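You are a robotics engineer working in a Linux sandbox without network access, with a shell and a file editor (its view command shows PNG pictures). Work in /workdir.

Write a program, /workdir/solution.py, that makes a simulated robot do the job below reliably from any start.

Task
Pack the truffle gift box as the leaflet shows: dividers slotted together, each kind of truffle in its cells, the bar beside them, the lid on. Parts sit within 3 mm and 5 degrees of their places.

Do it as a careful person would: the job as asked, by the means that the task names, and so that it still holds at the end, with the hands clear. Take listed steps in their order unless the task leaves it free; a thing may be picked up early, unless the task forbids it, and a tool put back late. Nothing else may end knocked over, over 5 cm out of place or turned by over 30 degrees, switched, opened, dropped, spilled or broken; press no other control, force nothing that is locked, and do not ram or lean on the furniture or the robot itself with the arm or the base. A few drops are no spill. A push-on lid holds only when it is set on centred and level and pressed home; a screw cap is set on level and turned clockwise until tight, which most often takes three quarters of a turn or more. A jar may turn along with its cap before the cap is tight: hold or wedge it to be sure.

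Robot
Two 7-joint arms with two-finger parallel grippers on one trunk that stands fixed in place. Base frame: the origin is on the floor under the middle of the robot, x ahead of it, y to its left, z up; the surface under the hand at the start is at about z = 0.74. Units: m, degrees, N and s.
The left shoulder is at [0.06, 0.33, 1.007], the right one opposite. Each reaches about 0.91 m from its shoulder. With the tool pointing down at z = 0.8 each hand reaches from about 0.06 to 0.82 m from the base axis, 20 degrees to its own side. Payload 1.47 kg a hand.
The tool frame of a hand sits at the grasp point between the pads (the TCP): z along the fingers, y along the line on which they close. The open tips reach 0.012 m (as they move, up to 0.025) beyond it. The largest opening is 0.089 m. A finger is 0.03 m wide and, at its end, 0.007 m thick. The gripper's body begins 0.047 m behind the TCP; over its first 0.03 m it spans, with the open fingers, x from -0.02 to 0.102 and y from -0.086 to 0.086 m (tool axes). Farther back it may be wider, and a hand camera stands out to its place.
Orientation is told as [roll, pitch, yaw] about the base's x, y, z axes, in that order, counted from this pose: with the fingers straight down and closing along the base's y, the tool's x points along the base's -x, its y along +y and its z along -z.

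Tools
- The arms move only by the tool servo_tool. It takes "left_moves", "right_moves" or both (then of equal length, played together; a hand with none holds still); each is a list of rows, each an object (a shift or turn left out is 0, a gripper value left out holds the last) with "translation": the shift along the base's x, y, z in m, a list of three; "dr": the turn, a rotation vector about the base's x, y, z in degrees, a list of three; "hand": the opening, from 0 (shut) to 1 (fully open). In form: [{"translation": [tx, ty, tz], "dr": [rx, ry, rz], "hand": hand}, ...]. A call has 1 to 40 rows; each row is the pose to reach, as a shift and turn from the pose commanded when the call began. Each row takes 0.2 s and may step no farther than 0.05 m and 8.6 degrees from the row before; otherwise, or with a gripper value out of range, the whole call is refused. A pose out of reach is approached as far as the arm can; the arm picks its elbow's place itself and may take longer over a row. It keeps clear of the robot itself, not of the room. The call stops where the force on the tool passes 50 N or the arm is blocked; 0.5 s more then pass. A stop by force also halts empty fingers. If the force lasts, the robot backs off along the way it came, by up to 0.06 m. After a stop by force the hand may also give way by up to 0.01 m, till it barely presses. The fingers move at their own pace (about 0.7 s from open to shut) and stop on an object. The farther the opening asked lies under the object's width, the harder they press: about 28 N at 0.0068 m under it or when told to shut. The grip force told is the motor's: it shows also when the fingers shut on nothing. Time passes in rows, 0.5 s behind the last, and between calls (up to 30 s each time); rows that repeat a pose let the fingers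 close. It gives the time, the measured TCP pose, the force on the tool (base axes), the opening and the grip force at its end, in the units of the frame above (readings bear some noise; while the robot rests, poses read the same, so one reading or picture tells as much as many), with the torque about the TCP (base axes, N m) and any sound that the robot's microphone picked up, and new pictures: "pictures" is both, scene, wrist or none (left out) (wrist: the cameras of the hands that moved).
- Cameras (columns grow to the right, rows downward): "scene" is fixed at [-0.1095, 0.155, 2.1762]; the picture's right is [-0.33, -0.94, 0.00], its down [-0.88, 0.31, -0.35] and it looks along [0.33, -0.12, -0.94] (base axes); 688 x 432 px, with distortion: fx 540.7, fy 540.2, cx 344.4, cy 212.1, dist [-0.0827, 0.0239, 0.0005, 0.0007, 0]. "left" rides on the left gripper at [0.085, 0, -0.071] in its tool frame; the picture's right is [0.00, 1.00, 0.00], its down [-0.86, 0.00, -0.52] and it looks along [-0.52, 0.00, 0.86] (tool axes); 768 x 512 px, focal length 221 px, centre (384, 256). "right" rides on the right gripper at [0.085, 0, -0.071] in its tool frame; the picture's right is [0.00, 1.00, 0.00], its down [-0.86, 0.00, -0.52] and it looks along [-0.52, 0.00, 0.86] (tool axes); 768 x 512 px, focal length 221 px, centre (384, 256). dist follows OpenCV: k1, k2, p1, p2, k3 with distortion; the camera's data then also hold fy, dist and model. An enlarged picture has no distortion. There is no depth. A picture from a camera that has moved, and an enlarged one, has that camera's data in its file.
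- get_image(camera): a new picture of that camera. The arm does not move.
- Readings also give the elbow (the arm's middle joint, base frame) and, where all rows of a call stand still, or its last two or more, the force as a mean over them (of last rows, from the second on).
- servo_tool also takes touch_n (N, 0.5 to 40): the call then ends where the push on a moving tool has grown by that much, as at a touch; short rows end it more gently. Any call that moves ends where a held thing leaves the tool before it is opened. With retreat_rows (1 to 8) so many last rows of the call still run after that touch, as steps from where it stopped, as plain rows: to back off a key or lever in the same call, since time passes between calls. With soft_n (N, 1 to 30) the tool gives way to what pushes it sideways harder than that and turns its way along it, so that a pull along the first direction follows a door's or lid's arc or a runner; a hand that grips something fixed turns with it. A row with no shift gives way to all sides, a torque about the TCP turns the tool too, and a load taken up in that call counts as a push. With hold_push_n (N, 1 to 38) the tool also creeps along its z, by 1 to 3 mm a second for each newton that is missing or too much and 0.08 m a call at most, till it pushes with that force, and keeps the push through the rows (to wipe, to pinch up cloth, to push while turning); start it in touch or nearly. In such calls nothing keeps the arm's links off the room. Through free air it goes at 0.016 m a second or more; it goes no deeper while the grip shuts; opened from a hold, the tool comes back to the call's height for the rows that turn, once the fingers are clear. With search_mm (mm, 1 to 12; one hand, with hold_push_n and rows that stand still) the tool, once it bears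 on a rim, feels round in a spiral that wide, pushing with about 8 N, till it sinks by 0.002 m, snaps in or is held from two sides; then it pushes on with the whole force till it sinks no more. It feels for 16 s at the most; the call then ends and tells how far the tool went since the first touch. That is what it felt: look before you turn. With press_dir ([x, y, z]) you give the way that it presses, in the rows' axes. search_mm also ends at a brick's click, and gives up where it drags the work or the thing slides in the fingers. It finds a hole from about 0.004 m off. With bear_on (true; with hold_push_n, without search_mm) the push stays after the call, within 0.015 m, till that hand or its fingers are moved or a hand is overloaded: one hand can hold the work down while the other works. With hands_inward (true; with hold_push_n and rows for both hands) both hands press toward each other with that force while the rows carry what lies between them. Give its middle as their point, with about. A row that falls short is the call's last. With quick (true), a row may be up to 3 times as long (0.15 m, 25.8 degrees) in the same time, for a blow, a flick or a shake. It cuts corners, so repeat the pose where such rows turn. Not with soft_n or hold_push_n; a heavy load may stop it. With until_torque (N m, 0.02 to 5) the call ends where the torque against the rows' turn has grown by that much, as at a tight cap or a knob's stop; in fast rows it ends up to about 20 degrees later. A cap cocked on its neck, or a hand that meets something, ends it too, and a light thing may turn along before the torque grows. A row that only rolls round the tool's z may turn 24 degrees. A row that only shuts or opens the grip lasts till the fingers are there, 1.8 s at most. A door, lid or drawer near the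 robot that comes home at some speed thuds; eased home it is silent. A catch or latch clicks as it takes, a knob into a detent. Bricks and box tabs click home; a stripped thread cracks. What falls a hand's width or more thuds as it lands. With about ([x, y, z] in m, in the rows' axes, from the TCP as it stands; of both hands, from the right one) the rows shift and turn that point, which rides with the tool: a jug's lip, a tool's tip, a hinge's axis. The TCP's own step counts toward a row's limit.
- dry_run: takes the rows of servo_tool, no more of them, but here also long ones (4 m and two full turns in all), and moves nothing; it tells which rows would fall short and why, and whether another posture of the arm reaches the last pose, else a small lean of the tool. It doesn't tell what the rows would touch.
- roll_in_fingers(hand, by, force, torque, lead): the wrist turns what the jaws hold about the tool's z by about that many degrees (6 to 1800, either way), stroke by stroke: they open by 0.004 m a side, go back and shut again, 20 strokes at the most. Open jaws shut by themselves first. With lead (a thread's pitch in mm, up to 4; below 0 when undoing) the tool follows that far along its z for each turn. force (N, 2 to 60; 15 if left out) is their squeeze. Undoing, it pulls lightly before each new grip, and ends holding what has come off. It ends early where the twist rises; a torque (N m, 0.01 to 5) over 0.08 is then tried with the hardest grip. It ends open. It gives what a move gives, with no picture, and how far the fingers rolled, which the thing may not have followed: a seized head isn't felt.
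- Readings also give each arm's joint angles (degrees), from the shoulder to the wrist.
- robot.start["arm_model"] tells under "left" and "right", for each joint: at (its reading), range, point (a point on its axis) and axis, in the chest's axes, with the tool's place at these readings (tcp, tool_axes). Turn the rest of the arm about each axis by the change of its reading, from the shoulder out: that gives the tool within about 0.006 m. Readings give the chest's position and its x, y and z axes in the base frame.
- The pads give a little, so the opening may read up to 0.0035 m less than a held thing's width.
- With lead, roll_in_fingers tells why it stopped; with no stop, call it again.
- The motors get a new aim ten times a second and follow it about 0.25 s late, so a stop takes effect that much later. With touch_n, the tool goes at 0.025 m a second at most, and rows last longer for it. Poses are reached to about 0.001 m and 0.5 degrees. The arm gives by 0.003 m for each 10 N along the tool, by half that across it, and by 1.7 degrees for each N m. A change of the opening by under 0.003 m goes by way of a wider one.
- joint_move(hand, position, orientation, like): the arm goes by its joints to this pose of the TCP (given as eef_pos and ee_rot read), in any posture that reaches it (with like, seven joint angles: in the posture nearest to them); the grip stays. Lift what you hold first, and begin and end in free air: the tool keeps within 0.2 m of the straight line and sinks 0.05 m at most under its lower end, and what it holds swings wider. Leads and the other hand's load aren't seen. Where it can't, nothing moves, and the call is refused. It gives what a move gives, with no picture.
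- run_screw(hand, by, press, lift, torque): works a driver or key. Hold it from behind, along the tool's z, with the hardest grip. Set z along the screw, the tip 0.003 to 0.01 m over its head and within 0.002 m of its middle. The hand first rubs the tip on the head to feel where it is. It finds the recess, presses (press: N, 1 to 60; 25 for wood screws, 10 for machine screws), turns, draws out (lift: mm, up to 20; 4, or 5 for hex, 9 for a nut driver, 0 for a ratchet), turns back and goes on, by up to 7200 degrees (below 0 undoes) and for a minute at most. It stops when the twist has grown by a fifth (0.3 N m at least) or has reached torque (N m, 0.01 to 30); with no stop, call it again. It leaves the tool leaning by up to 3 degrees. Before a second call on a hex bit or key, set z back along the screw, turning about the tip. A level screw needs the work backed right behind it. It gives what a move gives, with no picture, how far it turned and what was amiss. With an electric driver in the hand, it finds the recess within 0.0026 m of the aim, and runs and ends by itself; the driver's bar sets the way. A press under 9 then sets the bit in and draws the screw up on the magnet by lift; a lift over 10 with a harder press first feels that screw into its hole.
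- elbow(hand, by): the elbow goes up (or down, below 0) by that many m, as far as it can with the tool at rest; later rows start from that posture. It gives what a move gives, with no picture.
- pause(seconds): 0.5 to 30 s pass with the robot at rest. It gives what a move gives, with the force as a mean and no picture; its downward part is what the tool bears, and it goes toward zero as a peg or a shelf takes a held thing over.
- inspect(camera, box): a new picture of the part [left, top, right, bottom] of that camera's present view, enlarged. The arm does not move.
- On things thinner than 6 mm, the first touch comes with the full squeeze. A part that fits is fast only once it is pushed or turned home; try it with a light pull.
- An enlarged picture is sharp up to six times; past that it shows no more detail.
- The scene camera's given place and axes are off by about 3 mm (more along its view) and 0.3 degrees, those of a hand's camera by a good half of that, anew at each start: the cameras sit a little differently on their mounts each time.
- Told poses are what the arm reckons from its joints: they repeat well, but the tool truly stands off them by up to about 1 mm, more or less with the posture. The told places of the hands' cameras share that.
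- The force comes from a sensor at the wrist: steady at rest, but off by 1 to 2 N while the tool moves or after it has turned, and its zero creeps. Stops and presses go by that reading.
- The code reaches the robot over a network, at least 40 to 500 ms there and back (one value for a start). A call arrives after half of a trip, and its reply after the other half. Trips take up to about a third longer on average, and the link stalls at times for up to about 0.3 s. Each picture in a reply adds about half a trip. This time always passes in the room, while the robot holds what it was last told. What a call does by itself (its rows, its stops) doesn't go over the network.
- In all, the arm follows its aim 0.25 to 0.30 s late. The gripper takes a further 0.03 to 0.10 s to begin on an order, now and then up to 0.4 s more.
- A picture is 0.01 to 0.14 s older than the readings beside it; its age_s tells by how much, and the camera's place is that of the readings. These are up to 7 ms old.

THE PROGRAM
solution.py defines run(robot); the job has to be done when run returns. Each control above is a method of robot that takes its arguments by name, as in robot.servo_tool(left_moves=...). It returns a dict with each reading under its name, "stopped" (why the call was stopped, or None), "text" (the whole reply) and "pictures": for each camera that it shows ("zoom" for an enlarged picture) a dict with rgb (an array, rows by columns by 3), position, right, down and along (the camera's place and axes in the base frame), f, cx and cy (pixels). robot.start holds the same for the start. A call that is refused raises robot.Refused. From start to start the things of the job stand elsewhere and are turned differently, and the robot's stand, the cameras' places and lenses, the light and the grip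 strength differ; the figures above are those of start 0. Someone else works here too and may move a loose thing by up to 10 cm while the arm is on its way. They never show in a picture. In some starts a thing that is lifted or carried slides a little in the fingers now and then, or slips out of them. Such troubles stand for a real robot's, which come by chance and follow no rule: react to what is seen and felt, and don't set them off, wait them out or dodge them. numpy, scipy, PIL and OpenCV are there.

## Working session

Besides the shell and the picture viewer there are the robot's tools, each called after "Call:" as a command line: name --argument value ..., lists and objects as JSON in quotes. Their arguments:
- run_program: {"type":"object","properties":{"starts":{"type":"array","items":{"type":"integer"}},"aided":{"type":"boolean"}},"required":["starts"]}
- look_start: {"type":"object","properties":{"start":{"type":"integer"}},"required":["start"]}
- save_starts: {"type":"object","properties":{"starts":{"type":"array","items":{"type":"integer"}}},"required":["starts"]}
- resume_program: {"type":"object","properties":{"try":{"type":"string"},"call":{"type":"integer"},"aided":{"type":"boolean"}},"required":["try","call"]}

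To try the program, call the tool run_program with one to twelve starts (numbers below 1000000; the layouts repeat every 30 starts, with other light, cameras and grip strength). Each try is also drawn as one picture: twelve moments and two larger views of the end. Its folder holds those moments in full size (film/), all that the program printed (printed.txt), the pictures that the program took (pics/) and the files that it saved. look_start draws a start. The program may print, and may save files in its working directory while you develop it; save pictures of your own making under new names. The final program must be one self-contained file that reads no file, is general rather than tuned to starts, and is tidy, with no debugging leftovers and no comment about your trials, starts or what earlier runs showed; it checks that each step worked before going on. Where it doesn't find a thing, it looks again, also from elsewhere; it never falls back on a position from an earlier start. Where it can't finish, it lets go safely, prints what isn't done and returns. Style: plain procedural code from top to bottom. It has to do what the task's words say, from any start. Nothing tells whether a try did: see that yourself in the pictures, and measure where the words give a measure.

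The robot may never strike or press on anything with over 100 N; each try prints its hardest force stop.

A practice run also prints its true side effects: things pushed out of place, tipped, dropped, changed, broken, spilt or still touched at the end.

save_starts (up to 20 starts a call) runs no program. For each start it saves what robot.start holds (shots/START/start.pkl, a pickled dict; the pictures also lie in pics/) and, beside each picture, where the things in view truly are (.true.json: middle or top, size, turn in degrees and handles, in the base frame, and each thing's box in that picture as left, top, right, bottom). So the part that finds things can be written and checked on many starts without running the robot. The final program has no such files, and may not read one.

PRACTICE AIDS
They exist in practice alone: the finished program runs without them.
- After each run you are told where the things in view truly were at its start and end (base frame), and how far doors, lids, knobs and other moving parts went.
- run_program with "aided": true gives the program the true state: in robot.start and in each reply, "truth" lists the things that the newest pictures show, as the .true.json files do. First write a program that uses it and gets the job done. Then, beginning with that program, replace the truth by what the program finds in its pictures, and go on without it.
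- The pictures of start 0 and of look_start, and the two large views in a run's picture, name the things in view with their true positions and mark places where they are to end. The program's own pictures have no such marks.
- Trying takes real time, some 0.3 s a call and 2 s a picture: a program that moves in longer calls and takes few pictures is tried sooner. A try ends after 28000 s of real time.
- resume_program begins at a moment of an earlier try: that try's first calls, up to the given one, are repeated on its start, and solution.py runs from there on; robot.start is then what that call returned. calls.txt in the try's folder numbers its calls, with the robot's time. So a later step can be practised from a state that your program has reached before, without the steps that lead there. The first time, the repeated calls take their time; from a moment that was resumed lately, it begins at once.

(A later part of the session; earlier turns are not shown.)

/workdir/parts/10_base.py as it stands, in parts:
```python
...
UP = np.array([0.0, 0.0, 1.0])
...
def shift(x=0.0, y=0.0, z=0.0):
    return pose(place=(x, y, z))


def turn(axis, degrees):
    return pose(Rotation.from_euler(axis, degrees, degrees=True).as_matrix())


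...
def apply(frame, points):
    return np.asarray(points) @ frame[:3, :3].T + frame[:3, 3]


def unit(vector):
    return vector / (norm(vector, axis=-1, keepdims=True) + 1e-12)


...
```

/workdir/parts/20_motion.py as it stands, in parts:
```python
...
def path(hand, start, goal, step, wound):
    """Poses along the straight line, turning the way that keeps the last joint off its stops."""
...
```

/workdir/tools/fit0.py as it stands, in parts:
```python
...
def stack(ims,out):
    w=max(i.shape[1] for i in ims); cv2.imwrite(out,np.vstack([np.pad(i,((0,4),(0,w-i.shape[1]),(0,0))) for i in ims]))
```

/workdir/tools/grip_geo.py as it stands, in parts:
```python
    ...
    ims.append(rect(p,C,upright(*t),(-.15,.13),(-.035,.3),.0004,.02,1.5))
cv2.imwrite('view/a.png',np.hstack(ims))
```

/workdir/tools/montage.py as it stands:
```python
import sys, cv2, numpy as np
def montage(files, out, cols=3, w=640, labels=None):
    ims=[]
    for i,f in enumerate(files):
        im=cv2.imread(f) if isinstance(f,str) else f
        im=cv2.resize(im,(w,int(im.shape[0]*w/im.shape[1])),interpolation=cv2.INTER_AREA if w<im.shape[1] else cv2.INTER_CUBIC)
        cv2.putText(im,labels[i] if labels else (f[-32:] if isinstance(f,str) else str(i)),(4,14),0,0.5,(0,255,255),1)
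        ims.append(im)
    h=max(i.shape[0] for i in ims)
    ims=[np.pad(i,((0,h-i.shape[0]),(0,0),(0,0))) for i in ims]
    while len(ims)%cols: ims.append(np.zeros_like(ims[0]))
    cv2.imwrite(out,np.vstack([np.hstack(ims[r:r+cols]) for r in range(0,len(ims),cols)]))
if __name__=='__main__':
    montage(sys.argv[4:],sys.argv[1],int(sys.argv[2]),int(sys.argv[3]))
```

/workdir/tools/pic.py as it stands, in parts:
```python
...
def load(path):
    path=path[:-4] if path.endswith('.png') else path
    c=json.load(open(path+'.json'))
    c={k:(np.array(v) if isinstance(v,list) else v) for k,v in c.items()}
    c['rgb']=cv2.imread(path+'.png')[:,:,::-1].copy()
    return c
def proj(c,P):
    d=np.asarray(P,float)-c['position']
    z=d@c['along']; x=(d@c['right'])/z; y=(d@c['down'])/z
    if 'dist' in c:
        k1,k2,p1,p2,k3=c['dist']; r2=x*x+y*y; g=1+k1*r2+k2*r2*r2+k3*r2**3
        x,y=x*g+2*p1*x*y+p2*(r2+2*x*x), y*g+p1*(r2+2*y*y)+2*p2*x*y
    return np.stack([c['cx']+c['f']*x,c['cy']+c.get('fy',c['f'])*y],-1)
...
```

Call:
run_program --starts '[20,21,22,23,24,25,26,27,28,29]' --aided true

```text
start 20: the program ran to its end; ended at 46 s after 33 calls; force stops 0; side effects: none; picture: runs/011_start20/film.png
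truly, at the start (base frame, m): gift box middle [0.529, 0.106, 0.753], turned -90.0 degrees; short card divider middle [0.642, 0.44, 0.755], turned -105.0 degrees; short card divider middle [0.674, 0.431, 0.755], turned -105.0 degrees; short card divider middle [0.705, 0.422, 0.755], turned -105.0 degrees; short card divider middle [0.737, 0.414, 0.755], turned -105.0 degrees; long card divider middle [0.769, 0.404, 0.755], turned -105.0 degrees; long card divider middle [0.801, 0.395, 0.755], turned -105.0 degrees; cocoa truffle middle [0.378, -0.134, 0.756], turned 2.0 degrees; cocoa truffle middle [0.49, -0.138, 0.762], turned 129.0 degrees; cocoa truffle middle [0.57, -0.108, 0.762], turned 129.0 degrees; coconut truffle middle [0.371, -0.217, 0.756], turned -156.0 degrees; coconut truffle middle [0.511, -0.201, 0.762], turned -88.0 degrees; coconut truffle middle [0.569, -0.169, 0.762], turned 158.0 degrees; pistachio truffle middle [0.449, -0.267, 0.762], turned -88.0 degrees; pistachio truffle middle [0.513, -0.265, 0.762], turned -88.0 degrees; pistachio truffle middle [0.577, -0.263, 0.762], turned -88.0 degrees
truly, at the end (base frame, m): gift box middle [0.529, 0.106, 0.753], turned -90.0 degrees; short card divider middle [0.642, 0.44, 0.755], turned -105.0 degrees; short card divider middle [0.674, 0.431, 0.755], turned -105.0 degrees; short card divider middle [0.705, 0.422, 0.755], turned -105.0 degrees; short card divider middle [0.737, 0.414, 0.755], turned -105.0 degrees; long card divider middle [0.769, 0.404, 0.755], turned -105.0 degrees; long card divider middle [0.801, 0.395, 0.755], turned -105.0 degrees; cocoa truffle middle [0.378, -0.134, 0.756], turned 2.0 degrees; cocoa truffle middle [0.49, -0.138, 0.762], turned 129.0 degrees; cocoa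 truffle middle [0.57, -0.108, 0.762], turned 129.0 degrees; coconut truffle middle [0.371, -0.217, 0.756], turned -156.0 degrees; coconut truffle middle [0.511, -0.201, 0.762], turned -88.0 degrees; coconut truffle middle [0.569, -0.169, 0.762], turned 158.0 degrees; pistachio truffle middle [0.449, -0.267, 0.762], turned -88.0 degrees; pistachio truffle middle [0.513, -0.265, 0.762], turned -88.0 degrees; pistachio truffle middle [0.577, -0.263, 0.762], turned -88.0 degrees
True

start 21: the program ran to its end; ended at 53 s after 39 calls; force stops 0; side effects: none; picture: runs/011_start21/film.png
truly, at the start (base frame, m): gift box middle [0.554, 0.043, 0.753], turned -82.0 degrees; short card divider middle [0.691, 0.337, 0.755], turned -75.0 degrees; short card divider middle [0.723, 0.346, 0.755], turned -75.0 degrees; short card divider middle [0.755, 0.354, 0.755], turned -75.0 degrees; short card divider middle [0.786, 0.363, 0.755], turned -75.0 degrees; long card divider middle [0.819, 0.371, 0.755], turned -75.0 degrees; long card divider middle [0.85, 0.379, 0.755], turned -75.0 degrees; cocoa truffle middle [0.48, -0.151, 0.762], turned 48.0 degrees; cocoa truffle middle [0.554, -0.188, 0.762], turned 105.0 degrees; cocoa truffle middle [0.605, -0.175, 0.762], turned -90.0 degrees; coconut truffle middle [0.444, -0.235, 0.762], turned 92.0 degrees; coconut truffle middle [0.541, -0.239, 0.762], turned -90.0 degrees; coconut truffle middle [0.654, -0.244, 0.759], turned 10.0 degrees; pistachio truffle middle [0.469, -0.324, 0.762], turned 96.0 degrees; pistachio truffle middle [0.524, -0.352, 0.762], turned -46.0 degrees; pistachio truffle middle [0.606, -0.303, 0.762], turned -90.0 degrees
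truly, at the end (base frame, m): gift box middle [0.554, 0.043, 0.753], turned -82.0 degrees; short card divider middle [0.691, 0.337, 0.755], turned -75.0 degrees; short card divider middle [0.723, 0.346, 0.755], turned -75.0 degrees; short card divider middle [0.755, 0.354, 0.755], turned -75.0 degrees; short card divider middle [0.786, 0.363, 0.755], turned -75.0 degrees; long card divider middle [0.819, 0.371, 0.755], turned -75.0 degrees; long card divider middle [0.85, 0.379, 0.755], turned -75.0 degrees; cocoa truffle middle [0.48, -0.151, 0.762], turned 48.0 degrees; cocoa truffle middle [0.554, -0.188, 0.762], turned 105.0 degrees; cocoa truffle middle [0.605, -0.175, 0.762], turned -90.0 degrees; coconut truffle middle [0.444, -0.235, 0.762], turned 92.0 degrees; coconut truffle middle [0.541, -0.239, 0.762], turned -90.0 degrees; coconut truffle middle [0.654, -0.244, 0.759], turned 10.0 degrees; pistachio truffle middle [0.469, -0.324, 0.762], turned 96.0 degrees; pistachio truffle middle [0.524, -0.352, 0.762], turned -46.0 degrees; pistachio truffle middle [0.606, -0.303, 0.762], turned -90.0 degrees
True

start 22: the program ran to its end; ended at 44 s after 39 calls; force stops 0; side effects: none; picture: runs/011_start22/film.png
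truly, at the start (base frame, m): gift box middle [0.553, 0.037, 0.753], turned -99.0 degrees; short card divider middle [0.683, 0.37, 0.755], turned -88.0 degrees; short card divider middle [0.716, 0.371, 0.755], turned -88.0 degrees; short card divider middle [0.749, 0.372, 0.755], turned -88.0 degrees; short card divider middle [0.782, 0.374, 0.755], turned -88.0 degrees; long card divider middle [0.815, 0.374, 0.755], turned -88.0 degrees; long card divider middle [0.848, 0.376, 0.755], turned -88.0 degrees; cocoa truffle middle [0.474, -0.14, 0.759], turned 151.0 degrees; cocoa truffle middle [0.555, -0.189, 0.762], turned -90.0 degrees; cocoa truffle middle [0.686, -0.195, 0.756], turned -93.0 degrees; coconut truffle middle [0.491, -0.253, 0.762], turned -90.0 degrees; coconut truffle middle [0.555, -0.253, 0.762], turned -90.0 degrees; coconut truffle middle [0.619, -0.253, 0.762], turned -90.0 degrees; pistachio truffle middle [0.443, -0.309, 0.759], turned 45.0 degrees; pistachio truffle middle [0.555, -0.317, 0.762], turned -90.0 degrees; pistachio truffle middle [0.678, -0.338, 0.756], turned -76.0 degrees
truly, at the end (base frame, m): gift box middle [0.553, 0.037, 0.753], turned -99.0 degrees; short card divider middle [0.683, 0.37, 0.755], turned -88.0 degrees; short card divider middle [0.716, 0.371, 0.755], turned -88.0 degrees; short card divider middle [0.749, 0.372, 0.755], turned -88.0 degrees; short card divider middle [0.782, 0.374, 0.755], turned -88.0 degrees; long card divider middle [0.815, 0.374, 0.755], turned -88.0 degrees; long card divider middle [0.848, 0.376, 0.755], turned -88.0 degrees; cocoa truffle middle [0.474, -0.14, 0.759], turned 151.0 degrees; cocoa truffle middle [0.555, -0.189, 0.762], turned -90.0 degrees; cocoa truffle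 middle [0.686, -0.195, 0.756], turned -93.0 degrees; coconut truffle middle [0.491, -0.253, 0.762], turned -90.0 degrees; coconut truffle middle [0.555, -0.253, 0.762], turned -90.0 degrees; coconut truffle middle [0.619, -0.253, 0.762], turned -90.0 degrees; pistachio truffle middle [0.443, -0.309, 0.759], turned 45.0 degrees; pistachio truffle middle [0.555, -0.317, 0.762], turned -90.0 degrees; pistachio truffle middle [0.678, -0.338, 0.756], turned -76.0 degrees
True

start 23: the program ran to its end; ended at 52 s after 39 calls; force stops 0; side effects: none; picture: runs/011_start23/film.png
truly, at the start (base frame, m): gift box middle [0.398, 0.123, 0.753], turned -87.0 degrees; short card divider middle [0.495, 0.47, 0.755], turned -88.0 degrees; short card divider middle [0.528, 0.472, 0.755], turned -88.0 degrees; short card divider middle [0.561, 0.473, 0.755], turned -88.0 degrees; short card divider middle [0.594, 0.474, 0.755], turned -88.0 degrees; long card divider middle [0.627, 0.475, 0.755], turned -88.0 degrees; long card divider middle [0.66, 0.477, 0.755], turned -88.0 degrees; cocoa truffle middle [0.35, -0.078, 0.762], turned -91.0 degrees; cocoa truffle middle [0.414, -0.063, 0.762], turned 113.0 degrees; cocoa truffle middle [0.496, -0.068, 0.762], turned 65.0 degrees; coconut truffle middle [0.278, -0.078, 0.756], turned 106.0 degrees; coconut truffle middle [0.412, -0.143, 0.762], turned -91.0 degrees; coconut truffle middle [0.535, -0.164, 0.756], turned 123.0 degrees; pistachio truffle middle [0.355, -0.244, 0.762], turned -90.0 degrees; pistachio truffle middle [0.411, -0.207, 0.762], turned -91.0 degrees; pistachio truffle middle [0.49, -0.237, 0.762], turned -18.0 degrees
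truly, at the end (base frame, m): gift box middle [0.398, 0.123, 0.753], turned -87.0 degrees; short card divider middle [0.495, 0.47, 0.755], turned -88.0 degrees; short card divider middle [0.528, 0.472, 0.755], turned -88.0 degrees; short card divider middle [0.561, 0.473, 0.755], turned -88.0 degrees; short card divider middle [0.594, 0.474, 0.755], turned -88.0 degrees; long card divider middle [0.627, 0.475, 0.755], turned -88.0 degrees; long card divider middle [0.66, 0.477, 0.755], turned -88.0 degrees; cocoa truffle middle [0.35, -0.078, 0.762], turned -91.0 degrees; cocoa truffle middle [0.414, -0.063, 0.762], turned 113.0 degrees; cocoa truffle middle [0.496, -0.068, 0.762], turned 65.0 degrees; coconut truffle middle [0.278, -0.078, 0.756], turned 106.0 degrees; coconut truffle middle [0.412, -0.143, 0.762], turned -91.0 degrees; coconut truffle middle [0.535, -0.164, 0.756], turned 123.0 degrees; pistachio truffle middle [0.355, -0.244, 0.762], turned -90.0 degrees; pistachio truffle middle [0.411, -0.207, 0.762], turned -91.0 degrees; pistachio truffle middle [0.49, -0.237, 0.762], turned -18.0 degrees
True

start 24: the program ran to its end; ended at 47 s after 39 calls; force stops 0; side effects: none; picture: runs/011_start24/film.png
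truly, at the start (base frame, m): gift box middle [0.468, 0.068, 0.753], turned -83.0 degrees; short card divider middle [0.585, 0.418, 0.755], turned -96.0 degrees; short card divider middle [0.618, 0.415, 0.755], turned -96.0 degrees; short card divider middle [0.651, 0.411, 0.755], turned -96.0 degrees; short card divider middle [0.684, 0.407, 0.755], turned -96.0 degrees; long card divider middle [0.716, 0.403, 0.755], turned -96.0 degrees; long card divider middle [0.749, 0.399, 0.755], turned -96.0 degrees; cocoa truffle middle [0.386, -0.113, 0.762], turned 171.0 degrees; cocoa truffle middle [0.495, -0.14, 0.762], turned -2.0 degrees; cocoa truffle middle [0.55, -0.126, 0.762], turned 117.0 degrees; coconut truffle middle [0.426, -0.201, 0.762], turned -46.0 degrees; coconut truffle middle [0.494, -0.195, 0.762], turned -62.0 degrees; coconut truffle middle [0.585, -0.198, 0.759], turned 137.0 degrees; pistachio truffle middle [0.383, -0.268, 0.762], turned 74.0 degrees; pistachio truffle middle [0.468, -0.259, 0.762], turned -94.0 degrees; pistachio truffle middle [0.547, -0.275, 0.762], turned -46.0 degrees
truly, at the end (base frame, m): gift box middle [0.468, 0.068, 0.753], turned -83.0 degrees; short card divider middle [0.585, 0.418, 0.755], turned -96.0 degrees; short card divider middle [0.618, 0.415, 0.755], turned -96.0 degrees; short card divider middle [0.651, 0.411, 0.755], turned -96.0 degrees; short card divider middle [0.684, 0.407, 0.755], turned -96.0 degrees; long card divider middle [0.716, 0.403, 0.755], turned -96.0 degrees; long card divider middle [0.749, 0.399, 0.755], turned -96.0 degrees; cocoa truffle middle [0.386, -0.113, 0.762], turned 171.0 degrees; cocoa truffle middle [0.495, -0.14, 0.762], turned -2.0 degrees; cocoa truffle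 middle [0.55, -0.126, 0.762], turned 117.0 degrees; coconut truffle middle [0.426, -0.201, 0.762], turned -46.0 degrees; coconut truffle middle [0.494, -0.195, 0.762], turned -62.0 degrees; coconut truffle middle [0.585, -0.198, 0.759], turned 137.0 degrees; pistachio truffle middle [0.383, -0.268, 0.762], turned 74.0 degrees; pistachio truffle middle [0.468, -0.259, 0.762], turned -94.0 degrees; pistachio truffle middle [0.547, -0.275, 0.762], turned -46.0 degrees
True

start 25: the program ran to its end; ended at 58 s after 39 calls; force stops 0; side effects: none; picture: runs/011_start25/film.png
truly, at the start (base frame, m): gift box middle [0.422, 0.025, 0.753], turned 104.0 degrees; short card divider middle [0.491, 0.376, 0.755], turned -99.0 degrees; short card divider middle [0.523, 0.371, 0.755], turned -99.0 degrees; short card divider middle [0.556, 0.366, 0.755], turned -99.0 degrees; short card divider middle [0.589, 0.36, 0.755], turned -99.0 degrees; long card divider middle [0.621, 0.354, 0.755], turned -99.0 degrees; long card divider middle [0.654, 0.349, 0.755], turned -99.0 degrees; cocoa truffle middle [0.275, -0.12, 0.756], turned 138.0 degrees; cocoa truffle middle [0.371, -0.18, 0.762], turned -113.0 degrees; cocoa truffle middle [0.469, -0.189, 0.762], turned -90.0 degrees; coconut truffle middle [0.283, -0.228, 0.756], turned 93.0 degrees; coconut truffle middle [0.368, -0.251, 0.762], turned -66.0 degrees; coconut truffle middle [0.517, -0.249, 0.759], turned 140.0 degrees; pistachio truffle middle [0.277, -0.313, 0.756], turned -100.0 degrees; pistachio truffle middle [0.405, -0.317, 0.762], turned -90.0 degrees; pistachio truffle middle [0.455, -0.269, 0.762], turned -162.0 degrees
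truly, at the end (base frame, m): gift box middle [0.422, 0.025, 0.753], turned 104.0 degrees; short card divider middle [0.491, 0.376, 0.755], turned -99.0 degrees; short card divider middle [0.523, 0.371, 0.755], turned -99.0 degrees; short card divider middle [0.556, 0.366, 0.755], turned -99.0 degrees; short card divider middle [0.589, 0.36, 0.755], turned -99.0 degrees; long card divider middle [0.621, 0.354, 0.755], turned -99.0 degrees; long card divider middle [0.654, 0.349, 0.755], turned -99.0 degrees; cocoa truffle middle [0.275, -0.12, 0.756], turned 138.0 degrees; cocoa truffle middle [0.371, -0.18, 0.762], turned -113.0 degrees; cocoa truffle middle [0.469, -0.189, 0.762], turned -90.0 degrees; coconut truffle middle [0.283, -0.228, 0.756], turned 93.0 degrees; coconut truffle middle [0.368, -0.251, 0.762], turned -66.0 degrees; coconut truffle middle [0.517, -0.249, 0.759], turned 140.0 degrees; pistachio truffle middle [0.277, -0.313, 0.756], turned -100.0 degrees; pistachio truffle middle [0.405, -0.317, 0.762], turned -90.0 degrees; pistachio truffle middle [0.455, -0.269, 0.762], turned -162.0 degrees
False

start 26: the program ran to its end; ended at 54 s after 39 calls; force stops 0; side effects: none; picture: runs/011_start26/film.png
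truly, at the start (base frame, m): gift box middle [0.476, 0.082, 0.753], turned -86.0 degrees; short card divider middle [0.567, 0.448, 0.755], turned -107.0 degrees; short card divider middle [0.599, 0.438, 0.755], turned -107.0 degrees; short card divider middle [0.63, 0.428, 0.755], turned -107.0 degrees; short card divider middle [0.662, 0.419, 0.755], turned -107.0 degrees; long card divider middle [0.693, 0.408, 0.755], turned -107.0 degrees; long card divider middle [0.725, 0.398, 0.755], turned -107.0 degrees; cocoa truffle middle [0.41, -0.127, 0.762], turned -93.0 degrees; cocoa truffle middle [0.469, -0.122, 0.762], turned 57.0 degrees; cocoa truffle middle [0.536, -0.114, 0.762], turned 10.0 degrees; coconut truffle middle [0.328, -0.175, 0.756], turned -83.0 degrees; coconut truffle middle [0.466, -0.209, 0.762], turned 89.0 degrees; coconut truffle middle [0.535, -0.197, 0.762], turned -93.0 degrees; pistachio truffle middle [0.324, -0.232, 0.756], turned -135.0 degrees; pistachio truffle middle [0.457, -0.264, 0.762], turned 164.0 degrees; pistachio truffle middle [0.548, -0.257, 0.762], turned -89.0 degrees
truly, at the end (base frame, m): gift box middle [0.476, 0.082, 0.753], turned -86.0 degrees; short card divider middle [0.567, 0.448, 0.755], turned -107.0 degrees; short card divider middle [0.599, 0.438, 0.755], turned -107.0 degrees; short card divider middle [0.63, 0.428, 0.755], turned -107.0 degrees; short card divider middle [0.662, 0.419, 0.755], turned -107.0 degrees; long card divider middle [0.693, 0.408, 0.755], turned -107.0 degrees; long card divider middle [0.725, 0.398, 0.755], turned -107.0 degrees; cocoa truffle middle [0.41, -0.127, 0.762], turned -93.0 degrees; cocoa truffle middle [0.469, -0.122, 0.762], turned 57.0 degrees;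 cocoa truffle middle [0.536, -0.114, 0.762], turned 10.0 degrees; coconut truffle middle [0.328, -0.175, 0.756], turned -83.0 degrees; coconut truffle middle [0.466, -0.209, 0.762], turned 89.0 degrees; coconut truffle middle [0.535, -0.197, 0.762], turned -93.0 degrees; pistachio truffle middle [0.324, -0.232, 0.756], turned -135.0 degrees; pistachio truffle middle [0.457, -0.264, 0.762], turned 164.0 degrees; pistachio truffle middle [0.548, -0.257, 0.762], turned -89.0 degrees
True

start 27: the program ran to its end; ended at 41 s after 33 calls; force stops 0; side effects: none; picture: runs/011_start27/film.png
truly, at the start (base frame, m): gift box middle [0.487, 0.123, 0.753], turned -83.0 degrees; short card divider middle [0.637, 0.509, 0.755], turned -105.0 degrees; short card divider middle [0.669, 0.501, 0.755], turned -105.0 degrees; short card divider middle [0.701, 0.493, 0.755], turned -105.0 degrees; short card divider middle [0.733, 0.484, 0.755], turned -105.0 degrees; long card divider middle [0.764, 0.475, 0.755], turned -105.0 degrees; long card divider middle [0.796, 0.467, 0.755], turned -105.0 degrees; cocoa truffle middle [0.443, -0.082, 0.762], turned -138.0 degrees; cocoa truffle middle [0.519, -0.091, 0.762], turned -90.0 degrees; cocoa truffle middle [0.591, -0.055, 0.762], turned 129.0 degrees; coconut truffle middle [0.456, -0.156, 0.762], turned -90.0 degrees; coconut truffle middle [0.52, -0.155, 0.762], turned -90.0 degrees; coconut truffle middle [0.581, -0.115, 0.762], turned -85.0 degrees; pistachio truffle middle [0.383, -0.226, 0.756], turned 95.0 degrees; pistachio truffle middle [0.532, -0.227, 0.762], turned 26.0 degrees; pistachio truffle middle [0.584, -0.219, 0.762], turned -90.0 degrees
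truly, at the end (base frame, m): gift box middle [0.487, 0.123, 0.753], turned -83.0 degrees; short card divider middle [0.637, 0.509, 0.755], turned -105.0 degrees; short card divider middle [0.669, 0.501, 0.755], turned -105.0 degrees; short card divider middle [0.701, 0.493, 0.755], turned -105.0 degrees; short card divider middle [0.733, 0.484, 0.755], turned -105.0 degrees; long card divider middle [0.764, 0.475, 0.755], turned -105.0 degrees; long card divider middle [0.796, 0.467, 0.755], turned -105.0 degrees; cocoa truffle middle [0.443, -0.082, 0.762], turned -138.0 degrees; cocoa truffle middle [0.519, -0.091, 0.762], turned -90.0 degrees; cocoa truffle middle [0.591, -0.055, 0.762], turned 129.0 degrees; coconut truffle middle [0.456, -0.156, 0.762], turned -90.0 degrees; coconut truffle middle [0.52, -0.155, 0.762], turned -90.0 degrees; coconut truffle middle [0.581, -0.115, 0.762], turned -85.0 degrees; pistachio truffle middle [0.383, -0.226, 0.756], turned 95.0 degrees; pistachio truffle middle [0.532, -0.227, 0.762], turned 26.0 degrees; pistachio truffle middle [0.584, -0.219, 0.762], turned -90.0 degrees
True

start 28: the program ran to its end; ended at 48 s after 39 calls; force stops 0; side effects: none; picture: runs/011_start28/film.png
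truly, at the start (base frame, m): gift box middle [0.452, 0.053, 0.753], turned -99.0 degrees; short card divider middle [0.578, 0.392, 0.755], turned -80.0 degrees; short card divider middle [0.61, 0.398, 0.755], turned -80.0 degrees; short card divider middle [0.643, 0.403, 0.755], turned -80.0 degrees; short card divider middle [0.675, 0.409, 0.755], turned -80.0 degrees; long card divider middle [0.708, 0.414, 0.755], turned -80.0 degrees; long card divider middle [0.741, 0.42, 0.755], turned -80.0 degrees; cocoa truffle middle [0.356, -0.121, 0.762], turned -88.0 degrees; cocoa truffle middle [0.447, -0.147, 0.762], turned -89.0 degrees; cocoa truffle middle [0.544, -0.15, 0.762], turned -143.0 degrees; coconut truffle middle [0.339, -0.219, 0.76], turned 7.0 degrees; coconut truffle middle [0.449, -0.211, 0.762], turned -89.0 degrees; coconut truffle middle [0.513, -0.21, 0.762], turned -89.0 degrees; pistachio truffle middle [0.386, -0.277, 0.762], turned -89.0 degrees; pistachio truffle middle [0.44, -0.322, 0.762], turned -75.0 degrees; pistachio truffle middle [0.524, -0.275, 0.762], turned 126.0 degrees
truly, at the end (base frame, m): gift box middle [0.452, 0.053, 0.753], turned -99.0 degrees; short card divider middle [0.578, 0.392, 0.755], turned -80.0 degrees; short card divider middle [0.61, 0.398, 0.755], turned -80.0 degrees; short card divider middle [0.643, 0.403, 0.755], turned -80.0 degrees; short card divider middle [0.675, 0.409, 0.755], turned -80.0 degrees; long card divider middle [0.708, 0.414, 0.755], turned -80.0 degrees; long card divider middle [0.741, 0.42, 0.755], turned -80.0 degrees; cocoa truffle middle [0.356, -0.121, 0.762], turned -88.0 degrees; cocoa truffle middle [0.447, -0.147, 0.762], turned -89.0 degrees; cocoa truffle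 middle [0.544, -0.15, 0.762], turned -143.0 degrees; coconut truffle middle [0.339, -0.219, 0.76], turned 7.0 degrees; coconut truffle middle [0.449, -0.211, 0.762], turned -89.0 degrees; coconut truffle middle [0.513, -0.21, 0.762], turned -89.0 degrees; pistachio truffle middle [0.386, -0.277, 0.762], turned -89.0 degrees; pistachio truffle middle [0.44, -0.322, 0.762], turned -75.0 degrees; pistachio truffle middle [0.524, -0.275, 0.762], turned 126.0 degrees
True

start 29: the program ran to its end; ended at 53 s after 39 calls; force stops 0; side effects: none; picture: runs/011_start29/film.png
truly, at the start (base frame, m): gift box middle [0.443, 0.084, 0.753], turned -109.0 degrees; short card divider middle [0.593, 0.391, 0.755], turned -83.0 degrees; short card divider middle [0.626, 0.395, 0.755], turned -83.0 degrees; short card divider middle [0.659, 0.399, 0.755], turned -83.0 degrees; short card divider middle [0.691, 0.403, 0.755], turned -83.0 degrees; long card divider middle [0.724, 0.406, 0.755], turned -83.0 degrees; long card divider middle [0.757, 0.41, 0.755], turned -83.0 degrees; cocoa truffle middle [0.348, -0.109, 0.762], turned -99.0 degrees; cocoa truffle middle [0.449, -0.078, 0.756], turned -53.0 degrees; cocoa truffle middle [0.508, -0.119, 0.762], turned -63.0 degrees; coconut truffle middle [0.328, -0.197, 0.759], turned -114.0 degrees; coconut truffle middle [0.44, -0.199, 0.762], turned -91.0 degrees; coconut truffle middle [0.504, -0.201, 0.762], turned -91.0 degrees; pistachio truffle middle [0.389, -0.229, 0.762], turned -166.0 degrees; pistachio truffle middle [0.439, -0.263, 0.762], turned -91.0 degrees; pistachio truffle middle [0.6, -0.262, 0.756], turned 122.0 degrees
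truly, at the end (base frame, m): gift box middle [0.443, 0.084, 0.753], turned -109.0 degrees; short card divider middle [0.593, 0.391, 0.755], turned -83.0 degrees; short card divider middle [0.626, 0.395, 0.755], turned -83.0 degrees; short card divider middle [0.659, 0.399, 0.755], turned -83.0 degrees; short card divider middle [0.691, 0.403, 0.755], turned -83.0 degrees; long card divider middle [0.724, 0.406, 0.755], turned -83.0 degrees; long card divider middle [0.757, 0.41, 0.755], turned -83.0 degrees; cocoa truffle middle [0.348, -0.109, 0.762], turned -99.0 degrees; cocoa truffle middle [0.449, -0.078, 0.756], turned -53.0 degrees; cocoa truffle middle [0.508, -0.119, 0.762], turned -63.0 degrees; coconut truffle middle [0.328, -0.197, 0.759], turned -114.0 degrees; coconut truffle middle [0.44, -0.199, 0.762], turned -91.0 degrees; coconut truffle middle [0.504, -0.201, 0.762], turned -91.0 degrees; pistachio truffle middle [0.389, -0.229, 0.762], turned -166.0 degrees; pistachio truffle middle [0.439, -0.263, 0.762], turned -91.0 degrees; pistachio truffle middle [0.6, -0.262, 0.756], turned 122.0 degrees
True
```

```bash
cd /workdir && cat > tools/dev.py <<'E'
import sys,pickle,glob,json,time
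sys.path.insert(0,'/workdir/tools')
for f in sorted(glob.glob('/workdir/parts/*.py')): exec(compile(open(f).read(),f,'exec'))
from montage import montage
np.set_printoptions(suppress=True,linewidth=170,precision=4)
def survey_log(s): return pickle.load(open(glob.glob(f'/workdir/runs/0[01][019]_start{s}/log.pkl')[0],'rb'))
def truth_of(s):
    out={}
    for c in ('scene','left','right'):
        for t in json.load(open(f'/workdir/shots/{s}/pics/000_{c}.true.json'))['things']: out[(t['name'],tuple(t['centre']))]=t
    return list(out.values())
E
cat > tools/tints2.py <<'E'
exec(open('tools/dev.py').read())
from pic import proj
from collections import defaultdict
def feats(rgb):
    l=np.log(rgb.astype(np.float32)+8); return np.stack([l[...,0]-l[...,1],l[...,2]-l[...,1],l.mean(-1)],-1)
def white(rgb):
    f=feats(rgb[::4,::4]).reshape(-1,3); ok=rgb[::4,::4].reshape(-1,3).max(1)<250
    top=np.percentile(f[:,2],80)
    g=f[ok]; g=g[g[:,2]>np.percentile(g[:,2],60)]
    return np.r_[np.median(g[:,:2],0),top]
D=defaultdict(list); W=[]
for s in range(30):
    L=survey_log(s); T=truth_of(s); wh={}
    for h in ('left','right'): wh[h]=white(np.vstack([p['rgb'] for p in L if p['hand']==h and p['tag']!='T'])); W.append(wh[h])
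    for p in L[:5]:
        F=cv2.GaussianBlur(feats(p['rgb']),(0,0),.7)-wh[p['hand']]
        def add(n,P):
            uv=np.round(proj(p,np.atleast_2d(P))).astype(int); ok=(uv>3).all(1)&(uv<[764,508]).all(1)
            if ok.sum(): D[n].append(F[uv[ok,1],uv[ok,0]])
        for t in T:
            c=np.array(t['centre']); B=shift(c[0],c[1],.74)@turn('z',t['yaw'])
            if t['name']=='gift box' and p['tag'] in('R3','L2'):
                add('floor',apply(B,[(x,y,.005) for x in np.arange(-.085,.08,.02) for y in (-.04,0,.04)])); add('strip',apply(B,[(.1,y,.005) for y in (-.03,0,.03)]))
            if 'truffle' in t['name'] and t['tilt']<5 and p['tag'][0]=='R':
                v=unit(p['position']-c); a=unit(np.cross(v,UP)); b=np.cross(a,v)
                add(t['name'][:6],[c+.006*(i*a+j*b)+.002*b for i in(-1,0,1) for j in (-1,0,1)])
        if p['tag'] in('R1','R2'):
            m=(F[...,0]>.5)&(F[...,1]>0)&(F[...,0]-F[...,1]>.3); m=cv2.erode(m.astype(np.uint8),np.ones((7,7)))>0; D['rasp'].append(F[m][::10])
print(np.percentile(W,[0,10,50,90,100],axis=0).T)
import matplotlib; matplotlib.use('Agg'); import matplotlib.pyplot as plt
fig,ax=plt.subplots(1,2,figsize=(16,8))
for n,v in D.items():
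    a=np.vstack(v); print(n,len(a),np.percentile(a,[3,50,97],axis=0).T.round(2).tolist()); a=a[::max(1,len(a)//1500)]
    ax[0].plot(a[:,0],a[:,1],'.',ms=2,label=n); ax[1].plot(a[:,0],a[:,2],'.',ms=2)
ax[0].legend(); ax[0].grid(); ax[1].grid(); plt.savefig('view/a.png',dpi=70)
E
python3 tools/tints2.py; python3 -c "
exec(open('tools/dev.py').read())
ims=[];lab=[]
for s in (10,11,14,22,23,26):
    for p in survey_log(s)[5:14]: ims.append(p['rgb'][:,:,::-1].copy()); lab.append(f\"{s} {p['thing']['tilt']}\")
montage(ims,'view/b.png',9,200,lab)"
```

```text
[[-0.0494 -0.0064  0.0292  0.0711  0.1252]
 [-0.1326 -0.104  -0.0701 -0.0383  0.0129]
 [ 4.9271  5.0222  5.1772  5.305   5.4477]]Traceback (most recent call last):
  File "/workdir/tools/tints2.py", line 30, in <module>
    import matplotlib; matplotlib.use('Agg'); import matplotlib.pyplot as plt
    ^^^^^^^^^^^^^^^^^
ModuleNotFoundError: No module named 'matplotlib'
```

View /workdir/view/b.png

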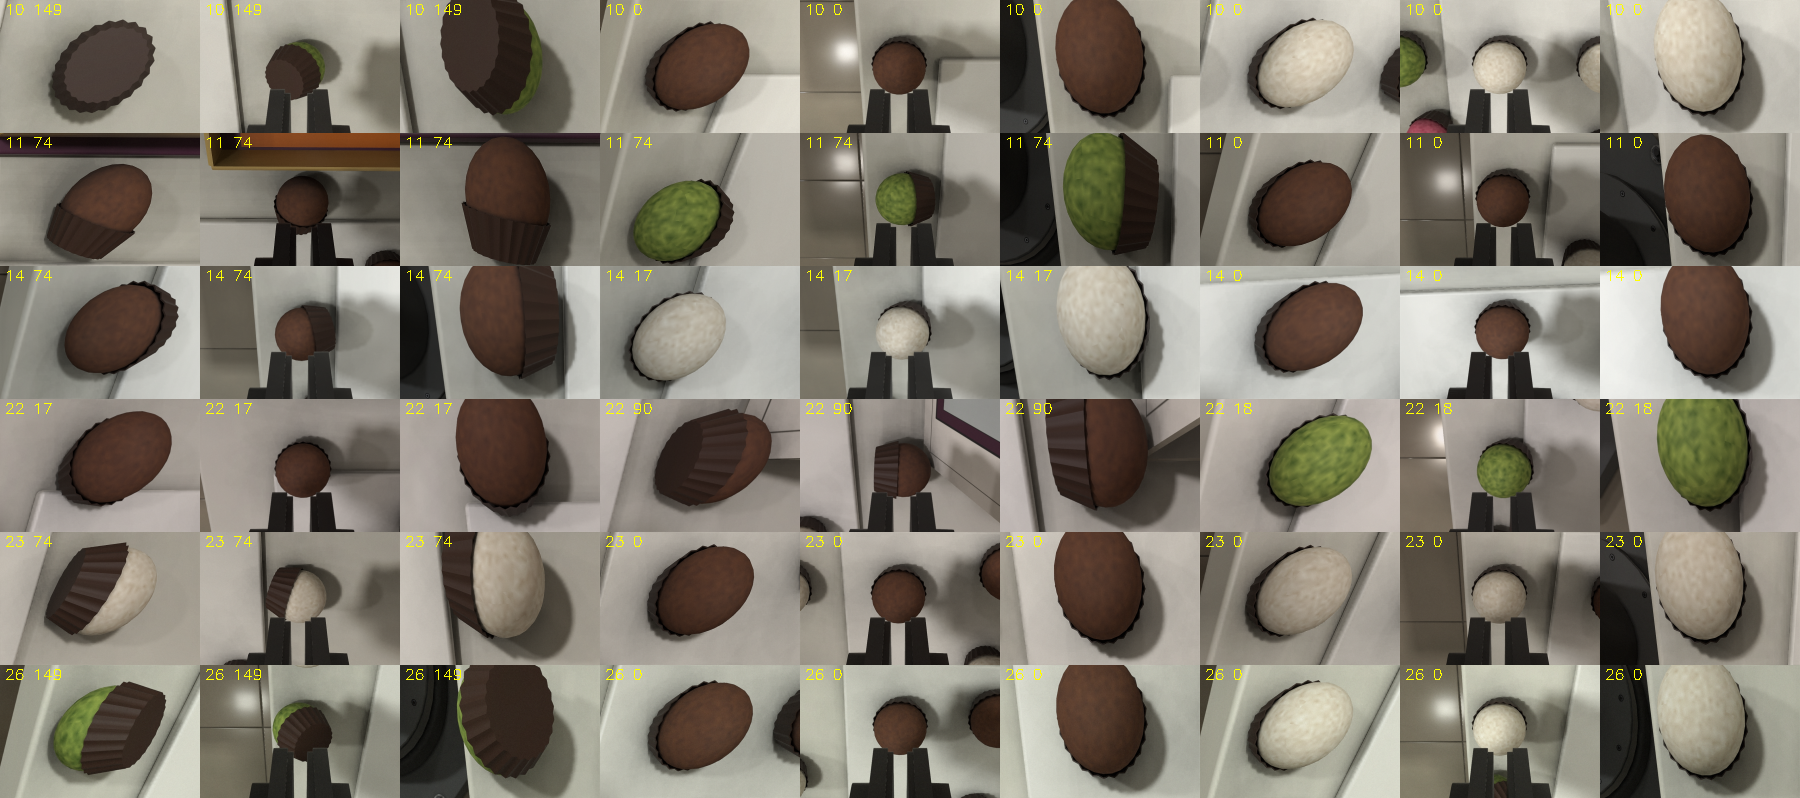

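```bash
cd /workdir && python3 - <<'E'
s=open('tools/tints2.py').read()
s=s[:s.index('import matplotlib')]
s+='''
for s in range(10,30):
    L=survey_log(s); wh=white(np.vstack([p['rgb'] for p in L if p['hand']=='right' and p['tag']!='T']))
    for p in L[5:]:
        t=p['thing']
        if t['tilt']>60 and 'cocoa' not in t['name']:
            F=cv2.GaussianBlur(feats(p['rgb']),(0,0),1.5)-wh
            m=(F[...,2]<-.8)&(F[...,0]>.1)&(F[...,1]>-.3); m=cv2.erode(m.astype(np.uint8),np.ones((15,15)))>0; D['cup'].append(F[m][::50])
for s in range(30):
    L=survey_log(s); T=truth_of(s); p=L[0]; wh=white(np.vstack([p['rgb'] for p in L if p['hand']=='left']))
    F=feats(p['rgb'])-wh; dv=[t for t in T if 'divider' in t['name']]
    if len(dv)<6: continue
    c=np.mean([t['centre'] for t in dv[:4]],0); B=shift(c[0],c[1],.74)@turn('z',dv[0]['yaw'])
    uv=np.round(proj(p,apply(B,[(x,y,.015) for x in np.arange(-.045,.045,.005) for y in np.arange(-.05,.1,.003)]))).astype(int).clip(0,[767,511]); D['rack'].append(F[uv[:,1],uv[:,0]])
im=np.full((900,1500,3),255,np.uint8); cols=[(128,0,128),(0,128,255),(30,60,120),(160,160,160),(0,180,0),(120,0,255),(0,0,0),(0,200,200)]
for (n,v),c in zip(sorted(D.items(),key=lambda k:['floor','strip','cocoa ','coconu','pistac','rasp','cup','rack'].index(k[0])),cols):
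    a=np.vstack(v); print(n,len(a),np.percentile(a,[3,50,97],axis=0).T.round(2).astype(float).round(2).tolist()); a=a[::max(1,len(a)//2000)]
    for f in a: cv2.circle(im,(int(200+400*f[0]),int(300-400*f[1])),1,c); cv2.circle(im,(int(950+400*f[0]),int(150-350*f[2])),1,c)
cv2.imwrite('view/a.png',im)
'''
open('tools/tints2.py','w').write(s)
E
python3 tools/tints2.py
```

```text
[[-0.0494 -0.0064  0.0292  0.0711  0.1252]
 [-0.1326 -0.104  -0.0701 -0.0383  0.0129]
 [ 4.9271  5.0222  5.1772  5.305   5.4477]]
floor 1583 [[0.29, 0.37, 0.45], [0.22, 0.28, 0.34], [-1.0, -0.78, -0.63]]
strip 144 [[0.45, 0.53, 0.57], [-0.73, -0.61, -0.4], [-0.75, -0.53, -0.38]]
cocoa  1812 [[0.3, 0.33, 0.35], [-0.2, -0.16, -0.13], [-1.24, -1.0, -0.83]]
coconu 1936 [[0.02, 0.03, 0.04], [-0.06, -0.04, -0.03], [-0.23, -0.0, 0.14]]
pistac 1904 [[-0.17, -0.14, -0.12], [-0.7, -0.62, -0.56], [-0.94, -0.6, -0.39]]
rasp 10307 [[0.63, 0.68, 0.75], [0.19, 0.23, 0.25], [-0.93, -0.54, -0.36]]
cup 14825 [[0.13, 0.22, 0.27], [-0.14, -0.09, -0.01], [-1.78, -1.38, -1.0]]
rack 27540 [[0.12, 0.23, 0.28], [-0.54, -0.34, -0.28], [-1.24, -0.78, -0.21]]
```

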